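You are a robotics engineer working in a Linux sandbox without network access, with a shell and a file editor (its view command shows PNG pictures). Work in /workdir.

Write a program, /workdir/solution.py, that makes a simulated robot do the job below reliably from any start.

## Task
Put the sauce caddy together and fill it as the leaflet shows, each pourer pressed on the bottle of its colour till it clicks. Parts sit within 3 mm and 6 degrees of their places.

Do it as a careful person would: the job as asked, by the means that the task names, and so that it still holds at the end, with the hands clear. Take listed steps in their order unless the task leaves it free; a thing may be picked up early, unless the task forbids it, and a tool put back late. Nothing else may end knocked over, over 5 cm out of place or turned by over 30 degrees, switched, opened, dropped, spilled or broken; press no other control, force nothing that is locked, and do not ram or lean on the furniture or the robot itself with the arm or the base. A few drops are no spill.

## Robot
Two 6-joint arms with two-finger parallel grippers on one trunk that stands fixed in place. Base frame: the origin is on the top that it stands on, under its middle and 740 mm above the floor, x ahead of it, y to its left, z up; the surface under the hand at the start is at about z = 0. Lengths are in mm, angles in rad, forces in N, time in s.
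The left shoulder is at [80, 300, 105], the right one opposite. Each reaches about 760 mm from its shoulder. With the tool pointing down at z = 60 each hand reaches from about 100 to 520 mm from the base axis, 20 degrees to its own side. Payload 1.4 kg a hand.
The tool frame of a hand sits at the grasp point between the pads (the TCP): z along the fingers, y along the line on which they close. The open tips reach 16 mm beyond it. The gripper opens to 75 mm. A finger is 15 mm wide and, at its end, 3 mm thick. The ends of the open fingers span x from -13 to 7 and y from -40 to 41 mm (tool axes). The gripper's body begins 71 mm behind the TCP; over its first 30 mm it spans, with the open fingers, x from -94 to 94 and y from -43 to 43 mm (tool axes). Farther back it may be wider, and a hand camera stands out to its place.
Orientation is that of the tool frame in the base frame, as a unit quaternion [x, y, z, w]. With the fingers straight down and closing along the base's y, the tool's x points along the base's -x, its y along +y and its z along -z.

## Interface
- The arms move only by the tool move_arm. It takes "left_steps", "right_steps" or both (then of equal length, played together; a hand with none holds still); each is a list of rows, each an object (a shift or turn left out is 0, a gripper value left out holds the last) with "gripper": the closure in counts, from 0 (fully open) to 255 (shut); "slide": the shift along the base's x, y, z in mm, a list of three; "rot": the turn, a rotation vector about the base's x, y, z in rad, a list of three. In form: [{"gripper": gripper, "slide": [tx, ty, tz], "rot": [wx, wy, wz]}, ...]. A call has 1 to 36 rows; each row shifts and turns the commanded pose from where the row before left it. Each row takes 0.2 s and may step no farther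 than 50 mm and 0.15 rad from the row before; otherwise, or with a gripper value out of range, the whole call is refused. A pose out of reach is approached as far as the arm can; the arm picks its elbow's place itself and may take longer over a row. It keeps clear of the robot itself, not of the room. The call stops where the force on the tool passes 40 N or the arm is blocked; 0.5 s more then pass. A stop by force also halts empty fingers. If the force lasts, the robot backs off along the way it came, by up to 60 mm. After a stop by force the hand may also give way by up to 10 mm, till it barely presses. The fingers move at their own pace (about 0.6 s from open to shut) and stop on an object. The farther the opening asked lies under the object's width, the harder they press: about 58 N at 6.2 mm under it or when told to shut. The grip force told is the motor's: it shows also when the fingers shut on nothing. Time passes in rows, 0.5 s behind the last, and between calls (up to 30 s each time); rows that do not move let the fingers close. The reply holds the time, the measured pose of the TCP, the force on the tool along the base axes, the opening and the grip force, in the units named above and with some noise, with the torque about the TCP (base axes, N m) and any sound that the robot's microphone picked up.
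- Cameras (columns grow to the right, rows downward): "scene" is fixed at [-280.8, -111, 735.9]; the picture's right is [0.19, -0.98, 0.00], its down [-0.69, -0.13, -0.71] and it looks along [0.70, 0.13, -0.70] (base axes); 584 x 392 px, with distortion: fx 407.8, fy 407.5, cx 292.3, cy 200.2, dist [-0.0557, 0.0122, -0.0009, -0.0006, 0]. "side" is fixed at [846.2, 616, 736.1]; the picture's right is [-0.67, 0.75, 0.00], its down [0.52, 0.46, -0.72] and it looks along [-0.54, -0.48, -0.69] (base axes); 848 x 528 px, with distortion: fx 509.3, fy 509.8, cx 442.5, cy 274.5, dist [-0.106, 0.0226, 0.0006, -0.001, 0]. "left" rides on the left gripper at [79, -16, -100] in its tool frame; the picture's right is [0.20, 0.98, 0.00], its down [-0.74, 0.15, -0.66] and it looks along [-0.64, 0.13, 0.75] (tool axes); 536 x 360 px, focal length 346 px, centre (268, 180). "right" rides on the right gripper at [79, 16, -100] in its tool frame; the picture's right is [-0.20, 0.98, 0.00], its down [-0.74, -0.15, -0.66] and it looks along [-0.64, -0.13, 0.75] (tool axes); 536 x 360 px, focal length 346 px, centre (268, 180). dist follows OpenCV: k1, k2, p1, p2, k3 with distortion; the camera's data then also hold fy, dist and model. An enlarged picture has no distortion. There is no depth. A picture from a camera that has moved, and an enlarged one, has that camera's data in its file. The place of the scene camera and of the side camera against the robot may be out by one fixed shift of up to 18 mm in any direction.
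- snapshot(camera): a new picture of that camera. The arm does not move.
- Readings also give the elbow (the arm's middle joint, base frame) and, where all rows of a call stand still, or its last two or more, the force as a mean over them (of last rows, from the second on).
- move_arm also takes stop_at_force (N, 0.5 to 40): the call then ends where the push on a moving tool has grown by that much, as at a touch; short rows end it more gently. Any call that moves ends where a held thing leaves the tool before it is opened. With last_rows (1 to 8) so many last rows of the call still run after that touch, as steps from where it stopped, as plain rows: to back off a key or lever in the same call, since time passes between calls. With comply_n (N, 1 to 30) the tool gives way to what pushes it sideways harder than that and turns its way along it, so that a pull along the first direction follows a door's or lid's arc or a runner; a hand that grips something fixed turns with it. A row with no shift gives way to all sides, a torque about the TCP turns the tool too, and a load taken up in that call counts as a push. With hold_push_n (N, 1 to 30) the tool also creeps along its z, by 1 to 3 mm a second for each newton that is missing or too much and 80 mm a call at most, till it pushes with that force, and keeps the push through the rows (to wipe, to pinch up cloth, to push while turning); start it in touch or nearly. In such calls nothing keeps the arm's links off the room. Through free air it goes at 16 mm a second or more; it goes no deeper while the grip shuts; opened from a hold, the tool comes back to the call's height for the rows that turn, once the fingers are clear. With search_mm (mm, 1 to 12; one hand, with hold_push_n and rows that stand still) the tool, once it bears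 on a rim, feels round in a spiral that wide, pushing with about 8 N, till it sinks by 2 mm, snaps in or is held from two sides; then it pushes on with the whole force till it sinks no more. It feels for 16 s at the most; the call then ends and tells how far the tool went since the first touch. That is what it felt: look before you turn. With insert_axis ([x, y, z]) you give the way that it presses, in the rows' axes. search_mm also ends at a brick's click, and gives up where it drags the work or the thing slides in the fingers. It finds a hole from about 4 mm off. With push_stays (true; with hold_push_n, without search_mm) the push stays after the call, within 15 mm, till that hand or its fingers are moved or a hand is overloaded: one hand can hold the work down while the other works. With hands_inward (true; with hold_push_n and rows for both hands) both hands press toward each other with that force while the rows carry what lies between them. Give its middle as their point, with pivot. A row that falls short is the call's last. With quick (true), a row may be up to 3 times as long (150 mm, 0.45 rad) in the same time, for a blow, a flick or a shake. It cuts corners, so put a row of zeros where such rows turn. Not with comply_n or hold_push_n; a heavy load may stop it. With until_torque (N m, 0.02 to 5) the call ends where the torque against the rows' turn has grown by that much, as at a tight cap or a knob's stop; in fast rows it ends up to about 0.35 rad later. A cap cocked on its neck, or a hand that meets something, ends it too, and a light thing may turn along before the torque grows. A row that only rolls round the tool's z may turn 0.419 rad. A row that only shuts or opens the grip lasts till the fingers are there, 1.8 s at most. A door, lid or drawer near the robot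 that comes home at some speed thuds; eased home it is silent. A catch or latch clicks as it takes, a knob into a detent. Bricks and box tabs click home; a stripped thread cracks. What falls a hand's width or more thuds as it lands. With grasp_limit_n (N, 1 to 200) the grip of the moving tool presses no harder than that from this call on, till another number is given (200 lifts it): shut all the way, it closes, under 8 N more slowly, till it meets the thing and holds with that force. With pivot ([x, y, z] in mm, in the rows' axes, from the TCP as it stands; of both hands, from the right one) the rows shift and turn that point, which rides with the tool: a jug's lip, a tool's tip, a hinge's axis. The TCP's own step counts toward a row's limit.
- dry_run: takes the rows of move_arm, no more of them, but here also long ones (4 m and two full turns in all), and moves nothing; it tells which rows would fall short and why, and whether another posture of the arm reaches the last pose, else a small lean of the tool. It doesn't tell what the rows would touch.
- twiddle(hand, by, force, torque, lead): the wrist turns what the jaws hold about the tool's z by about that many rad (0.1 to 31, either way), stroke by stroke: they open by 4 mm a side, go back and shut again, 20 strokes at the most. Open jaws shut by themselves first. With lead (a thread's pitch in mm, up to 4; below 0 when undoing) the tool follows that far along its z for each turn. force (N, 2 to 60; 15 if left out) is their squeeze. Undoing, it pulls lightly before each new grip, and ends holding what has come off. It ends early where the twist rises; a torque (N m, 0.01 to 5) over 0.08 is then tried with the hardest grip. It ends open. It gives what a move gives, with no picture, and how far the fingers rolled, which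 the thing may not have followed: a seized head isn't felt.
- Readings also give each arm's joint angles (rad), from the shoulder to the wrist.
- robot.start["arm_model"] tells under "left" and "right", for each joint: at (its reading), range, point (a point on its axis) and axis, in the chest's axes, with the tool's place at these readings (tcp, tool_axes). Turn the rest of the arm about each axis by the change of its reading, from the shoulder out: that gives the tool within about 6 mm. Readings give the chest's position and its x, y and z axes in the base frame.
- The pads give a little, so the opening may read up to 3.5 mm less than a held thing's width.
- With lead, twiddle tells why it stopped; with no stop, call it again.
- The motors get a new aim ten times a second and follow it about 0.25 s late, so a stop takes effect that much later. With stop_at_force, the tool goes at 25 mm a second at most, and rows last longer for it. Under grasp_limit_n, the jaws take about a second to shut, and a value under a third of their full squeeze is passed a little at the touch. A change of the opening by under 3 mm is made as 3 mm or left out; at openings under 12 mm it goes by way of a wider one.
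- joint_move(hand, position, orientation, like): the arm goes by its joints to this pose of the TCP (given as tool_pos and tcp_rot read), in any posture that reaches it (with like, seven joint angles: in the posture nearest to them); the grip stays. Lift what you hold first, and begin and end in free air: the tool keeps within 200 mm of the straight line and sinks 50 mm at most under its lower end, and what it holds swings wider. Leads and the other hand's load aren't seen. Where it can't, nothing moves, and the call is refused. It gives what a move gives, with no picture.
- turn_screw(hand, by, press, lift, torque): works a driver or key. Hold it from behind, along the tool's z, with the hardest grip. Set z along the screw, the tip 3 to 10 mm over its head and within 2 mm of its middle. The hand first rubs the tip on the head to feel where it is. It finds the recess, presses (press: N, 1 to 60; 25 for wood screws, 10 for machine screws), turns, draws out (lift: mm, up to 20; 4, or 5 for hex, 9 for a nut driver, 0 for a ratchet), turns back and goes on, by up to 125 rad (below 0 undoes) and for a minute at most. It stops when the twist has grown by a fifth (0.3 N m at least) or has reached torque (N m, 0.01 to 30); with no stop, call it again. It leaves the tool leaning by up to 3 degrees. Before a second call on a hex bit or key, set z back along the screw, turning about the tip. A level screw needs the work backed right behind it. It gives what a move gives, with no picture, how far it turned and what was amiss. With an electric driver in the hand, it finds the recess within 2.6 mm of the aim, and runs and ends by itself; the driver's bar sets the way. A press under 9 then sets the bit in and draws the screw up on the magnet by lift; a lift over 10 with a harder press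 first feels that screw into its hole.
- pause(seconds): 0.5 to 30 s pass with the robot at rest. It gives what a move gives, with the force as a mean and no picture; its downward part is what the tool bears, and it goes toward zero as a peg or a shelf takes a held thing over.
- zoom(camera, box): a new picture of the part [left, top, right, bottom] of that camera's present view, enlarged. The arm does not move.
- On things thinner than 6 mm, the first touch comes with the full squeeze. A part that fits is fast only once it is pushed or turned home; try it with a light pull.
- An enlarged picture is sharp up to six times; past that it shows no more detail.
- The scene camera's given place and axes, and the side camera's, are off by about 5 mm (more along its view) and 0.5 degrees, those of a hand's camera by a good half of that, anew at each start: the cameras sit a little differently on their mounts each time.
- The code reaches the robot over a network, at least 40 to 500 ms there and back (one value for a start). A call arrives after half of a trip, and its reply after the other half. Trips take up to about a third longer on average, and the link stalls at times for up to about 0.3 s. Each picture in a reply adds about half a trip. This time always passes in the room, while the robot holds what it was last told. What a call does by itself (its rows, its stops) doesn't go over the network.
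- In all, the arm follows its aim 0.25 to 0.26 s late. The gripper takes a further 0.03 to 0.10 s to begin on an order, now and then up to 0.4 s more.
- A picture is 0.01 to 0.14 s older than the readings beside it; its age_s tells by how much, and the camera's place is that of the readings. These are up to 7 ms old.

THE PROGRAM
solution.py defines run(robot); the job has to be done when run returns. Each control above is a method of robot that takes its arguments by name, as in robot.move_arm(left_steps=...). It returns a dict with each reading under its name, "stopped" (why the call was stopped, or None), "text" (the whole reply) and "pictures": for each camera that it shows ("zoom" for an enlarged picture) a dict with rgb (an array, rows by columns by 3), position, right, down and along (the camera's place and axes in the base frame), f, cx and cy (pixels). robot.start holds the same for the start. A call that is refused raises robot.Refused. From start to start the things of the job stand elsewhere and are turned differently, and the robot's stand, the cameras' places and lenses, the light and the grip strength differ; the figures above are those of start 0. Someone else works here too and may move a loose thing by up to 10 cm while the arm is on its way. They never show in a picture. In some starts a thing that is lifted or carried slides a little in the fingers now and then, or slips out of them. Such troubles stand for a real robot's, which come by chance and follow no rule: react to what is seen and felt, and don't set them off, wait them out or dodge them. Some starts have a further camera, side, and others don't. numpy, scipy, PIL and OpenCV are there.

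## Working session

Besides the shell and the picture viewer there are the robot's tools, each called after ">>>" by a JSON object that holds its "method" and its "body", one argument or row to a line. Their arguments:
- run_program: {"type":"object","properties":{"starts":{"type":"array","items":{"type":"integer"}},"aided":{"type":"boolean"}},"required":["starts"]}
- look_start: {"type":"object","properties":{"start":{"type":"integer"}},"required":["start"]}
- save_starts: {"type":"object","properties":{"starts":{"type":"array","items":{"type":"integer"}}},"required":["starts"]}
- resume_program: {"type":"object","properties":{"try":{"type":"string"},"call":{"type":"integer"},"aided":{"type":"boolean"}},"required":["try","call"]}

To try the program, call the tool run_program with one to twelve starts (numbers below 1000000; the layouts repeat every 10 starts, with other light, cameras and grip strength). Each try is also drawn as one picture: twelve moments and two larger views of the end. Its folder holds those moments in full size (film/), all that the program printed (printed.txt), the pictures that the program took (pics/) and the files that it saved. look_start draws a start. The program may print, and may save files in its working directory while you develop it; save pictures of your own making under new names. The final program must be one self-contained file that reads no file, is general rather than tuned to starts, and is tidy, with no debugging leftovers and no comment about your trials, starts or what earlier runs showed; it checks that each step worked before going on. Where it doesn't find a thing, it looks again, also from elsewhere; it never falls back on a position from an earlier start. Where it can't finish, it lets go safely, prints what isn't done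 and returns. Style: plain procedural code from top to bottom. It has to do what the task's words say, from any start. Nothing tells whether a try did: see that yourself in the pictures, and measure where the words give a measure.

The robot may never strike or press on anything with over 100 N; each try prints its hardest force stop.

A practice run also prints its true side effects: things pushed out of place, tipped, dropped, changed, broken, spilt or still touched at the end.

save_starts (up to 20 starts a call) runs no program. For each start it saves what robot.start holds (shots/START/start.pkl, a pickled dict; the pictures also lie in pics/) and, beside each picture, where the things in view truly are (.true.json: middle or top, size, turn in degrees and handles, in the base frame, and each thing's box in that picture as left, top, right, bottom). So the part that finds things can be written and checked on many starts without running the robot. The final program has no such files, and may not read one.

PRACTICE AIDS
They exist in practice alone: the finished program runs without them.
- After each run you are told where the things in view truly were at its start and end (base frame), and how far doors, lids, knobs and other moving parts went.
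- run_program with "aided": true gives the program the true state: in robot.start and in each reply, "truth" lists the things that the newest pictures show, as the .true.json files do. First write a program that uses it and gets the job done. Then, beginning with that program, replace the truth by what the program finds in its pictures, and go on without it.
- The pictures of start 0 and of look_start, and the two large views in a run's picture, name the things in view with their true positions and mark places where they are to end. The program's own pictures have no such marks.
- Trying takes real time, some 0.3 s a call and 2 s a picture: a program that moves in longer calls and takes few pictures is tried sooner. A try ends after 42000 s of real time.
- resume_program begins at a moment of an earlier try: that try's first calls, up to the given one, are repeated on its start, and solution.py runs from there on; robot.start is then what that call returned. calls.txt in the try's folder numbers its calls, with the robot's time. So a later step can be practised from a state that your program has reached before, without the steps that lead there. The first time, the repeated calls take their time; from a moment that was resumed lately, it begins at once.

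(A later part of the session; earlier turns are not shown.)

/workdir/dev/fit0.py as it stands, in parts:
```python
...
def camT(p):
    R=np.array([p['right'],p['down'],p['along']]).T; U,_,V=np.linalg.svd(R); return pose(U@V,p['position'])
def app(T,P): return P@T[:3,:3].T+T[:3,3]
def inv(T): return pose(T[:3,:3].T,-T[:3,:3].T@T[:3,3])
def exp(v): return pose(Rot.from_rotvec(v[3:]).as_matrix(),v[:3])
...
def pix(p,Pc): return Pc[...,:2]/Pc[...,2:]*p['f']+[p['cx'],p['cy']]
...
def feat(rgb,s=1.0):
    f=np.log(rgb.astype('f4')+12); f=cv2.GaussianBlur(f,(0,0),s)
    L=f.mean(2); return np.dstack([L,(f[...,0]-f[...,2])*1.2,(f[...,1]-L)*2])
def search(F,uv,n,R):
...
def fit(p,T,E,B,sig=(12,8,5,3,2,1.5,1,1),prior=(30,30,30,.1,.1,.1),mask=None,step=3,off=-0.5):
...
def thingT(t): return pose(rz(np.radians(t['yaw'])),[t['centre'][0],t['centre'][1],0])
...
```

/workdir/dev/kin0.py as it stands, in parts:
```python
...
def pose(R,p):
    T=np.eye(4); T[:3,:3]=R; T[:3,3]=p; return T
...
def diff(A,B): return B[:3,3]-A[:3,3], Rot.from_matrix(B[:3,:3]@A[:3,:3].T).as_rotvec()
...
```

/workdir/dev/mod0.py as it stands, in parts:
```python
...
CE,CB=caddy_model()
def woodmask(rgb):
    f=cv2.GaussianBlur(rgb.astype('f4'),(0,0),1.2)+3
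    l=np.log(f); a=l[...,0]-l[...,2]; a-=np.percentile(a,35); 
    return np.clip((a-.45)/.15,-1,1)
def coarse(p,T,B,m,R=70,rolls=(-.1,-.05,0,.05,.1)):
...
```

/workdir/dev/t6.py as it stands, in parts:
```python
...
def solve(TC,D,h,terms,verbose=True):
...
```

```bash
cd /workdir/dev
cat > t7.py <<'E'
from mod0 import *
import pickle,sys
from scipy.optimize import least_squares
import fit0
np.set_printoptions(precision=1,suppress=True,linewidth=170)
PR={'bottle':[(21,0),(22,1.5),(22,70),(11,90),(11,101.5),(9.7,103),(7.8,103)],
'chilli':[(21,0),(22,1.5),(22,60),(22.5,60.1),(22.5,64),(5,69),(5,72),(7,73),(7,77),(5,78)],
'pepper':[(21,0),(22,1.5),(22,62),(21.5,63),(21.5,71),(18,76),(10,78)],
'toothpick':[(21,0),(22,1.5),(22,60),(22,67),(19,70),(3,70)],
'pourer':[(14.3,0),(14.3,15.5),(13,17),(5.5,17),(3,30),(2,30)]}
CR={'bottle':[1,2,3,4,6],'chilli':[1,2,4,7,8],'pepper':[1,2,4,5,6],'toothpick':[1,2,3,4,5],'pourer':[0,1,4,5]}
def pts(pr,cr,C):
    pr=np.array(pr,float); P=[];D=[]; rc=np.hypot(C[0],C[1]); pc=np.arctan2(C[1],C[0])
    for i,((r0,z0),(r1,z1)) in enumerate(zip(pr,pr[1:])):
        L=np.hypot(r1-r0,z1-z0); nr,nz=(z1-z0)/L,(r0-r1)/L
        if nr<.05: continue
        k=(r0-nz*(C[2]-z0)/nr)/rc
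        if abs(k)>=1: continue
        n=NS[i]
        for s in(-1,1):
            a=pc+s*np.arccos(k)
            for t in (np.arange(n)+.5)/max(n,1):
                r=r0+t*(r1-r0); P.append([r*np.cos(a),r*np.sin(a),z0+t*(z1-z0)]); D.append([(r1-r0)/L*np.cos(a),(r1-r0)/L*np.sin(a),(z1-z0)/L])
    for i in cr:
        r,z=pr[i]
        for a in np.arange(0,6.28,6.2832/NC[i]): P.append([r*np.cos(a),r*np.sin(a),z]); D.append([-np.sin(a),np.cos(a),0])
    return np.array(P),np.array(D)
def hid(P,C,pr):
    pr=np.array(pr); d=C-P; d/=np.linalg.norm(d,axis=1)[:,None]; Q=P[:,None]+d[:,None]*np.arange(1,120,1.)[None,:,None]
    return (np.hypot(Q[...,0],Q[...,1])<np.interp(Q[...,2],pr[:,1]+np.arange(len(pr))*1e-3,pr[:,0],0,0)-.25).any(1)
rows=[]
for kind in PR:
    pr=PR[kind]; a=np.array(pr); NS=(np.linalg.norm(np.diff(a,axis=0),axis=1)/2).astype(int); NC=(a[:,0]*3+8).astype(int)
    V=[]
    for s in [0,1,2,3,4,5,16,7,8,9]:
        Tr,out=pickle.load(open(f'../runs/005_start{s}/z.pkl','rb')); sh={}
        for cam,n,p in out:
            t=[t for t in Tr if t['name']==n]
            if not t: continue
            T0=inv(camT(p))@thingT(t[0])
            if n=='caddy':
                T,r=fit(p,coarse(p,T0,CB,woodmask(p['rgb']),100,[0]),CE,CB,prior=(10,10,10,.01,.01,.02),sig=(8,5,3,2,1.5,1,1)); sh[cam]=(camT(p)@T)[:3,3]-thingT(t[0])[:3,3] if r['q']>.6 else None
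            if kind in n and sh.get(cam) is not None and len(V)<14:
                T0=inv(camT(p))@pose(np.eye(3),sh[cam])@thingT(t[0]); F=feat(p['rgb'],1.5); C=inv(T0)[:3,3]
                P,D=pts(pr,CR[kind],C); v=~hid(P,C,pr); uv=pix(p,app(T0,P[v]))-.5; tt=pix(p,app(T0,P[v]+.1*D[v]))-.5-uv; tt/=np.linalg.norm(tt,axis=1)[:,None]
                gx=cv2.Sobel(F,-1,1,0)/4; gy=cv2.Sobel(F,-1,0,1)/4; g=np.mgrid[-50:51:2,-50:51:2].reshape(2,-1).T; q=(uv[None]+g[:,None]).astype('f4')
                sc=np.tanh(np.linalg.norm(cv2.remap(gx,q[...,0],q[...,1],1)*tt[:,1:]-cv2.remap(gy,q[...,0],q[...,1],1)*tt[:,:1],axis=2)/.08).mean(1)
                if sc.max()>.5: T0[:2,3]+=g[sc.argmax()]*T0[2,3]/p['f']; V.append([p,T0,F])
    a=np.array(pr,float); a0=a.copy()
    for sg in (6,4,3,2,2,1.5,1.5):
        M=[]
        for p,T,F in V:
            C=inv(T)[:3,3]; P,D=pts(a,CR[kind],C); v=~hid(P,C,a); uv=pix(p,app(T,P))-.5; tt=pix(p,app(T,P+.1*D))-.5-uv; tt/=np.linalg.norm(tt,axis=1)[:,None]; n=np.c_[tt[:,1],-tt[:,0]]
            s,G=search(F,uv,n,int(sg*2.5+3)); w=G**2/(G**2+.05**2)*np.exp(-.5*(s/sg)**2); w/=w.sum(1,keepdims=True)+.15; ws=w.sum(1)*v; r=(w*s).sum(1)/(w.sum(1)+1e-9)
            J=[]
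            for k in range(a.size):
                b=a.copy(); b.flat[k]+=.01; P2,_=pts(b,CR[kind],C); J.append(((pix(p,app(T,P2))-.5-uv)*n).sum(1)/.01 if len(P2)==len(P) else 0*r)
            M.append((np.array(J).T,n*p['f']/T[2,3],r,ws))
        N=a.size+2*len(V); A=np.zeros((N,N)); b=np.zeros(N)
        for i,(J,K,r,w) in enumerate(M):
            Z=np.zeros((len(r),N)); Z[:,:a.size]=J; Z[:,a.size+2*i:a.size+2*i+2]=K; A+=Z.T@(Z*w[:,None])/sg**2; b+=Z.T@(w*r)/sg**2
        pw=np.r_[np.ones(a.size)*8,np.ones(2*len(V))*.01]; pw[[1,3,a.size-1]]=1e5; b[:a.size]-=pw[:a.size]*(a-a0).ravel()
        d=np.linalg.solve(A+np.diag(pw),b); a+=d[:a.size].reshape(-1,2)
        for i,v in enumerate(V): v[1][:2,3]+=d[a.size+2*i:a.size+2*i+2]
    print(kind,len(V),[tuple(map(float,x)) for x in a.round(1)])
    ims=[]
    for p,T,F in sorted(V,key=lambda v:inv(v[1])[2,3]/v[1][2,3])[:2]:
        C=inv(T)[:3,3]; P,D=pts(a,CR[kind],C); im=np.clip(255*(p['rgb'][:,:,::-1]/255.)**.7,0,255).astype('u1'); uv=pix(p,app(T,P[~hid(P,C,a)]))
        for u in uv: cv2.circle(im,(int(u[0]),int(u[1])),1,(255,0,255),-1)
        c=(uv.max(0)+uv.min(0))/2; k=(uv.max(0)-uv.min(0)).max()*1.1/400
        ims.append(cv2.warpAffine(im,np.array([[k,0,c[0]-k*150],[0,k,c[1]-k*200]]),(300,400),flags=cv2.WARP_INVERSE_MAP|1))
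    rows.append(np.vstack(ims))
cv2.imwrite('../m.png',np.hstack(rows))
E
time python3 t7.py
```

```text
bottle 14 [(21.0, 0.0), (21.7, 1.5), (21.8, 68.1), (10.1, 90.9), (10.1, 102.1), (9.7, 103.0), (8.1, 103.0)]
chilli 14 [(21.0, 0.0), (22.0, 1.5), (22.2, 58.1), (22.5, 60.1), (22.6, 62.5), (5.1, 69.0), (5.1, 72.0), (6.3, 71.1), (6.4, 77.2), (5.0, 78.0)]
pepper 2 [(21.0, 0.0), (21.4, 1.5), (22.0, 60.4), (21.6, 63.0), (21.6, 71.1), (18.5, 76.5), (10.2, 78.0)]
toothpick 14 [(21.0, 0.0), (22.0, 1.5), (21.6, 59.9), (21.5, 68.0), (20.8, 69.1), (2.8, 70.0)]
pourer 14 [(14.4, -0.0), (14.5, 15.5), (13.0, 17.0), (5.6, 17.0), (3.4, 29.6), (2.0, 30.0)]
real	0m20.247s
user	0m20.059s
sys	0m0.747s
```

View /workdir/m.png

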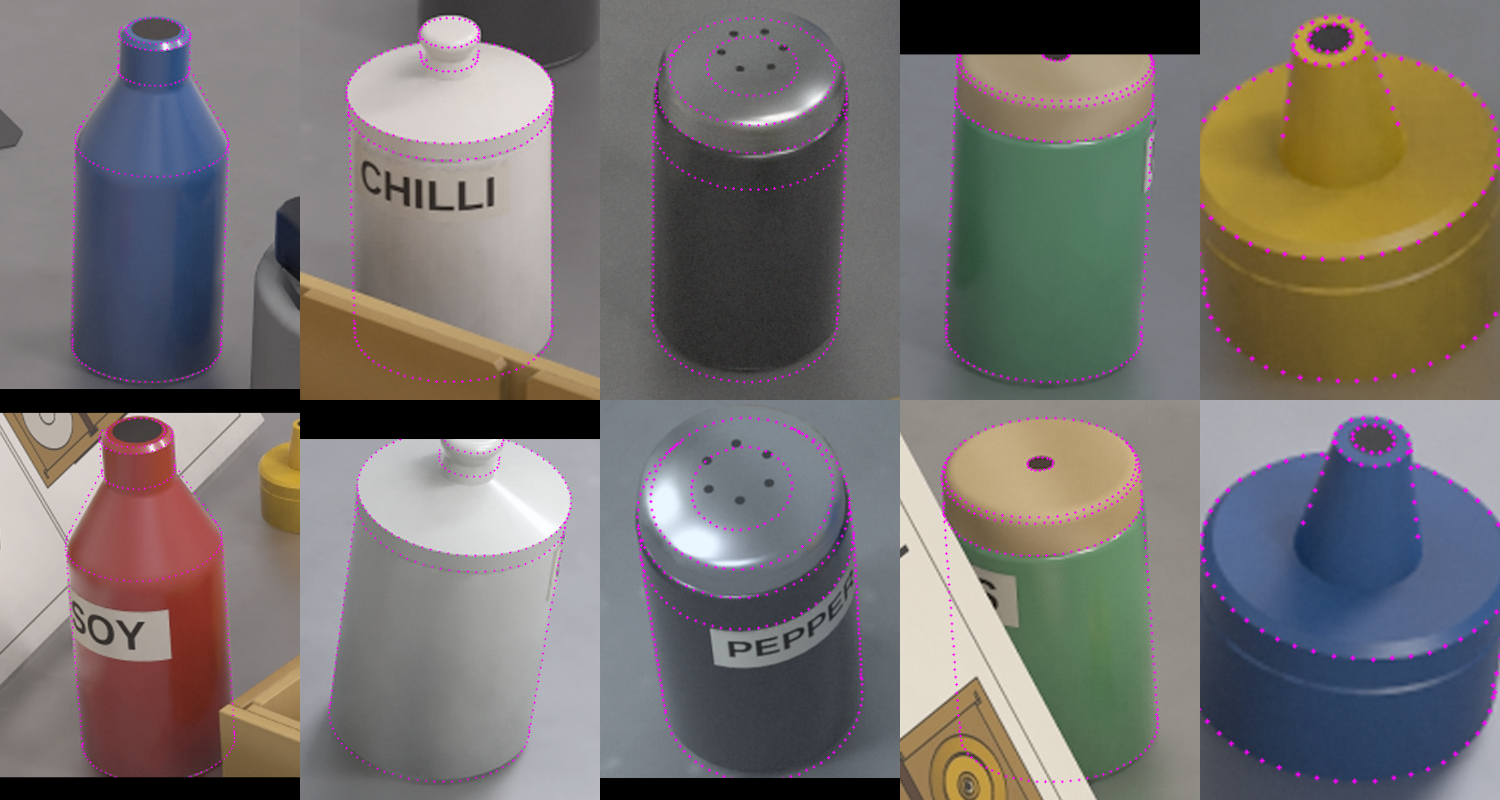

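```bash
cd /workdir; ls dev; wc -l dev/*.py; cat dev/kin0.py
```

```text
cal_008_start7.pkl
col0.py
e1.py
e2.py
e3.py
fit0.py
hdr.py
kin0.py
mod0.py
t1.py
t2.py
t3.py
t4.py
t5.py
t6.py
t7.py
   51 dev/col0.py
   14 dev/e1.py
   33 dev/e2.py
   21 dev/e3.py
   70 dev/fit0.py
   36 dev/hdr.py
   42 dev/kin0.py
   31 dev/mod0.py
   25 dev/t1.py
   26 dev/t2.py
   20 dev/t3.py
   28 dev/t4.py
   18 dev/t5.py
   38 dev/t6.py
   73 dev/t7.py
  526 total
import numpy as np
from scipy.spatial.transform import Rotation as Rot
SIDE={'left':1.0,'right':-1.0}
QLO=np.array([-2.583,-1.536,0.035,-1.536,0.035,-2.059]); QHI=np.array([3.019,2.059,3.054,1.536,3.107,2.059])
L1,L2,A2,L4,L6,X6=264.0,252.24,0.2402,74.1,166.1,44.2
def rx(a): c,s=np.cos(a),np.sin(a); return np.array([[1,0,0],[0,c,-s],[0,s,c]])
def ry(a): c,s=np.cos(a),np.sin(a); return np.array([[c,0,s],[0,1,0],[-s,0,c]])
def rz(a): c,s=np.cos(a),np.sin(a); return np.array([[c,-s,0],[s,c,0],[0,0,1]])
def pose(R,p):
    T=np.eye(4); T[:3,:3]=R; T[:3,3]=p; return T
def fk(h,q):
    s=SIDE[h]
    R=rz(-s*q[0]); p=np.array([60,300*s,105.])+R@[20,0,0]
    p=p+R@ry(q[1])@[0,0,L1]
    p=p+R@ry(q[1]+q[2]-A2)@[0,0,L2]
    R=R@ry(q[1]+q[2]+q[3]); p=p+R@[0,0,L4]
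    R=R@rx(-s*(q[4]-np.pi/2))@rz(-s*q[5])
    return pose(R,p+R@[X6,0,L6])
def ik(h,T):
    s=SIDE[h]; R=T[:3,:3]
    w=T[:3,3]-R@[X6,0,L6]-[60,300*s,105.]
    a=np.arctan2(w[1],w[0]); M=rz(-a)@R
    b=-np.arcsin(np.clip(M[1,2],-1,1)); p=np.arctan2(M[0,2],M[2,2])%(2*np.pi)
    c=np.arctan2(M[1,0],M[1,1])
    r=np.hypot(w[0],w[1])-20-L4*np.sin(p); z=w[2]-L4*np.cos(p)
    k=(r*r+z*z-L1*L1-L2*L2)/(2*L1*L2)
    if k>1: return None
    e=np.arccos(k); q2=np.arctan2(r,z)-np.arctan2(L2*np.sin(e),L1+L2*np.cos(e))
    q=np.array([-s*a,q2,e+A2,p-q2-e-A2,np.pi/2-s*b,-s*c])
    return q if (q>QLO).all() and (q<QHI).all() else None
def readT(o,h): return pose(Rot.from_quat(o[h+'_tcp_rot']).as_matrix(),o[h+'_tool_pos'])
def readq(o,h): return np.array(o[h+'_joint angles'])[[0,1,3,4,5,6]]
def diff(A,B): return B[:3,3]-A[:3,3], Rot.from_matrix(B[:3,:3]@A[:3,:3].T).as_rotvec()
def toolR(az,tilt,roll=0): return rz(az)@ry(np.pi-tilt)@rz(roll)
def jrows(h,T0,q1,sp=30,rs=0.1):
    q0=ik(h,T0); n=1
    while True:
        Ts=[T0]+[fk(h,q0+(q1-q0)*(i+1)/n) for i in range(n)]
        D=[diff(a,b) for a,b in zip(Ts,Ts[1:])]
        if all(np.linalg.norm(d)<=sp and np.linalg.norm(w)<=rs for d,w in D): break
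        n+=1
    return [{'slide':d.tolist(),'rot':w.tolist()} for d,w in D]
```

```bash
cd /workdir; cat dev/col0.py dev/hdr.py; cat dev/fit0.py dev/mod0.py
```

```text
def rots(axis,a):
    c,s=np.cos(a),np.sin(a); R=np.zeros(np.shape(a)+(3,3)); i,j=(axis+1)%3,(axis+2)%3
    R[...,axis,axis]=1;R[...,i,i]=c;R[...,j,j]=c;R[...,j,i]=s;R[...,i,j]=-s; return R
def chain(h,Q):
    s=SIDE[h]; R0=rots(2,-s*Q[:,0]); p1=np.array([60,300*s,105.])+20*R0[:,:,0]
    R1=R0@rots(1,Q[:,1]); p2=p1+L1*R1[:,:,2]
    R2=R1@rots(1,Q[:,2]); p3=p2+R2@[-60,0,245.]
    R3=R2@rots(1,Q[:,3]); p4=p3+L4*R3[:,:,2]
    R5=R3@rots(0,-s*(Q[:,4]-np.pi/2))@rots(2,-s*Q[:,5])
    return [(R1,p1),(R2,p2),(R3,p3),(R5,p4+R5@[X6,0,L6])]
LINKS=[np.array([[0,0,z,44] for z in (60,110,160,210,264)],float),
       np.array([[-45,0,20,46]]+[[-60,0,z,40] for z in (65,110,155,200)]+[[-60,0,245,46]],float),
       np.array([[0,0,37,38],[0,0,74,38],[-32,0,74,36],[-62,0,74,38]],float)]
def hand_balls(h,w):
    B=[]
    for z in (14,8,1,-7,-16,-26,-37,-49,-61):
        r=np.interp(-z,[-16,0,20,40,60],[1.6,3,5.5,9,13]); lo=np.interp(-z,[-16,0,20,40,55,62],[-6,-20,-37,-57,-80,-97])+r
        for x in np.linspace(7-r,lo,int((7-r-lo)/max(9,1.6*r))+2): B+=[[x,w/2+r,z,r],[x,-w/2-r,z,r]]
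    B+=[[x,y,-83,13] for x in (-84,-64,-44,-24,-6) for y in (-33,-11,11,33)]
    B+=[[-44,0,z,31] for z in (-108,-132)]+[[-80,0,-102,16]]
    B+=[[x,-SIDE[h]*x*.2,-108,8] for x in (-5,10,25,40,55,68)]+[[86,-18*SIDE[h],-108,19]]
    return np.array(B)
def balls(h,Q,hb):
    F=chain(h,Q); L=LINKS+[hb]
    return np.concatenate([p[:,None]+b[:,:3]@R.transpose(0,2,1) for (R,p),b in zip(F,L)],1),np.concatenate([b[:,3] for b in L])
def sdf(P,ob):
    kind,T,hs=ob; L=(P-T[:3,3])@T[:3,:3]
    d=abs(L)-hs if kind=='box' else np.stack([np.hypot(L[...,0],L[...,1])-hs[0],abs(L[...,2])-hs[2]],-1)
    return np.linalg.norm(np.maximum(d,0),axis=-1)+np.minimum(d.max(-1),0)
def clearance(h,Q,hb,obs):
    P,r=balls(h,np.atleast_2d(Q),hb); d=P[...,2]-r
    for ob in obs: d=np.minimum(d,sdf(P,ob)-r)
    return d.min(1)
def truth_obs(Tr,skip=()):
    O=[('cyl',pose(np.eye(3),[0,0,40]),np.array([48,48,45.])),('cyl',pose(ry(-.31),[-85,0,330]),np.array([24,24,300.])),('box',pose(np.eye(3),[0,-950,0]),np.array([2000,500,2000.]))]
    for t in Tr:
        if t['name'] in skip: continue
        T=pose(rz(np.radians(t['yaw'])),t['centre']); hs=np.array(t['size'])/2
        if t['name']=='leaflet':
            T[2,3]=0; O+=[('box',T@pose(rx(-np.pi/6),[0,-96,0])@pose(np.eye(3),[0,30,153]),np.array([210,30,153.])),('box',T@pose(np.eye(3),[0,596,0]),np.array([2000,500,2000.]))]
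        elif t['name']=='handle board':
            O+=[('box',T,np.array([45,3,75.])),('box',T@pose(np.eye(3),[0,0,-55]),np.array([88,3,20.]))]
        else: O.append(('cyl' if hs[0]==hs[1] else 'box',T,hs))
    return O
def plan(h,q0,q1,ok,rng=np.random.default_rng(0)):
    def free(a,b): return ok(np.linspace(a,b,int(abs(b-a).max()/.03)+2)[1:]).all()
    if free(q0,q1): return [q1]
    for k in range(400):
        m=(q0+q1)/2+rng.normal(size=6)*min(.15+k*.005,.7)+[0,-.3,0,-.2,0,0]
        if (m>QLO+.1).all() and (m<QHI-.1).all() and ok(m[None])[0] and free(q0,m) and free(m,q1): return [m,q1]
CAM={h:pose(np.linalg.svd(M)[0]@np.linalg.svd(M)[2],[79,-16*s,-100]) for h,s in SIDE.items() for M in [np.array([[.203*s,.979,0],[-.739,.153*s,-.656],[-.642,.133*s,.755]]).T]}
import cv2, pickle, time
np.set_printoptions(precision=2,suppress=True,linewidth=160)
def projd(c,P):
    d=np.array(P,float)-c['position']; z=d@c['along']
    x,y=(d@c['right'])/z,(d@c['down'])/z
    k=1
    if 'dist' in c:
        r2=x*x+y*y; k=1+c['dist'][0]*r2+c['dist'][1]*r2*r2
    return np.array([c['cx']+c['f']*x*k, c['cy']+c['f']*y*k]), z
class X:
    def __init__(s,robot):
        s.r=robot; s.o=robot.start; s.cmd={h:readT(robot.start,h) for h in SIDE}; s.log=[]
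    def rows(s,h,rows,**k):
        for i in range(0,len(rows),36):
            s.o=s.r.move_arm(**{h+'_steps':rows[i:i+36]},**k)
            ex=[x for x in s.o if ' ' in x and not x.startswith('chest') and 'joint angles' not in x and 'joints allow' not in x]
            if s.o['stopped'] or ex: print('  !',s.o['stopped'],[(x,s.o[x]) for x in ex])
    def go(s,h,T,**k):
        q=ik(h,T); assert q is not None, T
        s.rows(h,jrows(h,s.cmd[h],q)+[{}],**k); s.cmd[h]=T
        d,w=diff(T,readT(s.o,h)); print(h,'go',T[:3,3],'err',d,np.degrees(w),'q err',np.degrees(readq(s.o,h)-q),'F',s.o[h+'_force'])
    def lin(s,h,d,n=1,**k):
        s.rows(h,[{'slide':(np.array(d)/n).tolist()}]*n+[{}],**k); s.cmd[h]=s.cmd[h].copy(); s.cmd[h][:3,3]+=d
        e,w=diff(s.cmd[h],readT(s.o,h)); print(h,'lin',d,'err',e,np.degrees(w),'F',s.o[h+'_force'],s.o['time'])
    def zoom(s,cam,P,R,tag=''):
        c=s.r.start['pictures'][cam]; H,W=c['rgb'].shape[:2]
        uv,z=projd(c,P); r=c['f']*R/z
        box=[int(max(0,uv[0]-r*W/H)),int(max(0,uv[1]-r)),int(min(W,uv[0]+r*W/H)),int(min(H,uv[1]+r))]
        try: p=s.r.zoom(camera=cam,box=box)['pictures']['zoom']
        except s.r.Refused as e: return
        s.log.append((tag,cam,p,{k:v for k,v in s.o.items() if k not in('pictures','text')}))
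    def snap(s,cam,tag=''):
        o=s.r.snapshot(camera=cam); p=o['pictures'][cam]
        s.log.append((tag,cam,p,{k:v for k,v in s.o.items() if k not in('pictures','text')}))
    def save(s):
        pickle.dump((s.r.start.get('truth'),s.log),open('log.pkl','wb'))
import numpy as np, cv2
from kin0 import *
def camT(p):
    R=np.array([p['right'],p['down'],p['along']]).T; U,_,V=np.linalg.svd(R); return pose(U@V,p['position'])
def app(T,P): return P@T[:3,:3].T+T[:3,3]
def inv(T): return pose(T[:3,:3].T,-T[:3,:3].T@T[:3,3])
def exp(v): return pose(Rot.from_rotvec(v[3:]).as_matrix(),v[:3])
def log(T): return np.r_[T[:3,3],Rot.from_matrix(T[:3,:3]).as_rotvec()]
def pix(p,Pc): return Pc[...,:2]/Pc[...,2:]*p['f']+[p['cx'],p['cy']]
def box_edges(lo,hi):
    E=[]
    for a in range(3):
        b,c=(a+1)%3,(a+2)%3
        for u in (lo[b],hi[b]):
            for v in (lo[c],hi[c]):
                p=np.zeros(3);p[b]=u;p[c]=v;q=p.copy();p[a]=lo[a];q[a]=hi[a];E.append((p,q))
    return E
def sample(E,step):
    P=[];D=[];I=[]
    for i,(a,b) in enumerate(E):
        a=np.array(a,float);b=np.array(b,float);L=np.linalg.norm(b-a);n=max(1,int(L/step))
        t=(np.arange(n)+.5)/n; P.append(a+t[:,None]*(b-a)); D.append(np.tile((b-a)/L,(n,1))); I+= [i]*n
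    return np.vstack(P),np.vstack(D),np.array(I)
def hidden(P,C,B,eps=.15):
    B=np.array(B,float); d=(C-P)[:,None,:]; d=np.where(abs(d)<1e-9,1e-9,d)
    t1=(B[None,:,0]+eps-P[:,None])/d; t2=(B[None,:,1]-eps-P[:,None])/d
    lo=np.minimum(t1,t2).max(2); hi=np.maximum(t1,t2).min(2)
    return ((hi>np.maximum(lo,0))&(lo<1)).any(1)
def feat(rgb,s=1.0):
    f=np.log(rgb.astype('f4')+12); f=cv2.GaussianBlur(f,(0,0),s)
    L=f.mean(2); return np.dstack([L,(f[...,0]-f[...,2])*1.2,(f[...,1]-L)*2])
def search(F,uv,n,R):
    s=np.arange(-R-1,R+2); t=np.stack([-n[:,1],n[:,0]],1); acc=0
    for k in (-2,0,2):
        g=(uv[:,None]+n[:,None]*s[None,:,None]+t[:,None]*k).astype('f4')
        acc=acc+cv2.remap(F,g[...,0],g[...,1],cv2.INTER_LINEAR,borderMode=cv2.BORDER_REPLICATE)
    G=np.linalg.norm(acc[:,2:]-acc[:,:-2],axis=2)/3
    pk=(G[:,1:-1]>=G[:,:-2])&(G[:,1:-1]>G[:,2:])
    sub=.5*(G[:,:-2]-G[:,2:])/np.minimum(G[:,:-2]-2*G[:,1:-1]+G[:,2:],-1e-6)
    return s[2:-2]+np.clip(sub,-.5,.5),G[:,1:-1]*pk
def fit(p,T,E,B,sig=(12,8,5,3,2,1.5,1,1),prior=(30,30,30,.1,.1,.1),mask=None,step=3,off=-0.5):
    F=feat(p['rgb']); H,W=F.shape[:2]; P0,D0,I0=sample(E,step); T0=T; Wp=np.diag(1/np.array(prior)**2)
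    for sg in sig:
        vis=~hidden(P0,inv(T)[:3,3],B); uv=pix(p,app(T,P0))+off
        vis&=(uv[:,0]>3)&(uv[:,1]>3)&(uv[:,0]<W-4)&(uv[:,1]<H-4)
        if mask is not None: vis[vis]&=~mask[uv[vis,1].astype(int),uv[vis,0].astype(int)]
        P,D,uv=P0[vis],D0[vis],uv[vis]
        if len(P)<10: return T,None
        t=pix(p,app(T,P+D*.1))+off-uv; t/=np.linalg.norm(t,axis=1)[:,None]; n=np.stack([t[:,1],-t[:,0]],1)
        s,G=search(F,uv,n,int(sg*2.5+3)); g=G**2/(G**2+.06**2)
        for it in range(3):
            Pc=app(T,P); cur=((pix(p,Pc)+off-uv)*n).sum(1)
            w=g*np.exp(-.5*((s-cur[:,None])/sg)**2); w2=w/(w.sum(1,keepdims=True)+.15)
            ws=w2.sum(1); r=(w2*s).sum(1)/(ws+1e-9)-cur
            a=np.c_[n,-(n*Pc[:,:2]).sum(1)/Pc[:,2]]*p['f']/Pc[:,2:]; a=a@T[:3,:3]
            J=np.c_[a,np.cross(P,a)]; A=J.T@(J*ws[:,None])/sg**2*.3
            T=T@exp(np.linalg.solve(A+Wp,J.T@(ws*r)/sg**2*.3-Wp@log(inv(T0)@T)))
    return T,dict(uv=uv,n=n,r=r,w=ws,I=I0[vis],A=A,q=ws.mean(),P=P)
def draw(p,T,E,B,sc=1,col=(0,255,0),im=None,step=1):
    if im is None: im=cv2.resize(np.clip(255*(p['rgb'][:,:,::-1]/255.)**.7,0,255).astype('u1'),None,fx=sc,fy=sc,interpolation=cv2.INTER_CUBIC)
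    P,D,I=sample(E,step); P=P[~hidden(P,inv(T)[:3,3],B)]
    for u,v in (pix(p,app(T,P))*sc-.5).round().astype(int):
        if 0<=u<im.shape[1] and 0<=v<im.shape[0]: im[v,u]=col
    return im
def thingT(t): return pose(rz(np.radians(t['yaw'])),[t['centre'][0],t['centre'][1],0])
def rectify(p,T,o,ex,ey,xr,yr,res):
    u,v=np.meshgrid(np.arange(xr[0],xr[1],res),np.arange(yr[1],yr[0],-res))
    P=np.array(o)+u[...,None]*np.array(ex)+v[...,None]*np.array(ey)
    uv=(pix(p,app(T,P))-.5).astype('f4')
    return cv2.remap(p['rgb'][:,:,::-1].copy(),uv[...,0],uv[...,1],cv2.INTER_CUBIC)
from fit0 import *
exec(open('/workdir/dev/col0.py').read())
def caddy_model():
    a,b,ia,ib=93.5,64.25,85.4,56.1
    B=[([-a,-b,0],[a,b,6])]; E=box_edges([-a,-b,0],[a,b,46])
    for s in (-1,1):
        y0,y1=sorted([s*59.7,s*b]); B.append(([-a,y0,0],[a,y1,46]))
        x0,x1=sorted([s*89,s*a]); B.append(([x0,-b,0],[x1,b,46]))
        for u,v in ((-89,-33),(-26,26),(33,89)):
            y0,y1=sorted([s*ib,s*60]); B.append(([u,y0,0],[v,y1,46])); E.append(([max(u,-ia)+1,s*ib,45.8],[min(v,ia)-1,s*ib,45.8]))
        for x in (-33,-26,26,33): E.append(([x,s*ib,8],[x,s*ib,44]))
        for u,v in ((-ib,-3.5),(3.5,ib)):
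            x0,x1=sorted([s*ia,s*90]); B.append(([x0,u,0],[x1,v,46])); E.append(([s*ia,u+1,45.8],[s*ia,v-1,45.8]))
        for y in (-3.5,3.5): E.append(([s*ia,y,8],[s*ia,y,44]))
    return E,B
CE,CB=caddy_model()
def woodmask(rgb):
    f=cv2.GaussianBlur(rgb.astype('f4'),(0,0),1.2)+3
    l=np.log(f); a=l[...,0]-l[...,2]; a-=np.percentile(a,35); 
    return np.clip((a-.45)/.15,-1,1)
def coarse(p,T,B,m,R=70,rolls=(-.1,-.05,0,.05,.1)):
    best=None
    for ro in rolls:
        c=T[:3,3]/np.linalg.norm(T[:3,3]); Tk=exp(np.r_[0,0,0,c*ro])@T
        tm=np.zeros((m.shape[0]+2*R,m.shape[1]+2*R),'f4')
        for b in B: cv2.fillConvexPoly(tm,cv2.convexHull((pix(p,app(Tk,np.array([e[k] for e in box_edges(*b) for k in (0,1)])))+R).astype('i4')),1)
        tm=(tm-cv2.GaussianBlur(tm,(0,0),6))[R:-R,R:-R]
        r=cv2.matchTemplate(cv2.copyMakeBorder(m,R,R,R,R,cv2.BORDER_CONSTANT,value=0),tm,cv2.TM_CCORR); _,v,_,l=cv2.minMaxLoc(r)
        if best is None or v>best[0]: best=(v,Tk,np.array(l)-R)
    v,Tk,d=best; c=Tk[:3,3]/Tk[2,3]; c2=c+np.r_[d/p['f'],0]; w=np.cross(c,c2)/np.linalg.norm(c)/np.linalg.norm(c2)
    return exp(np.r_[0,0,0,w])@Tk
```

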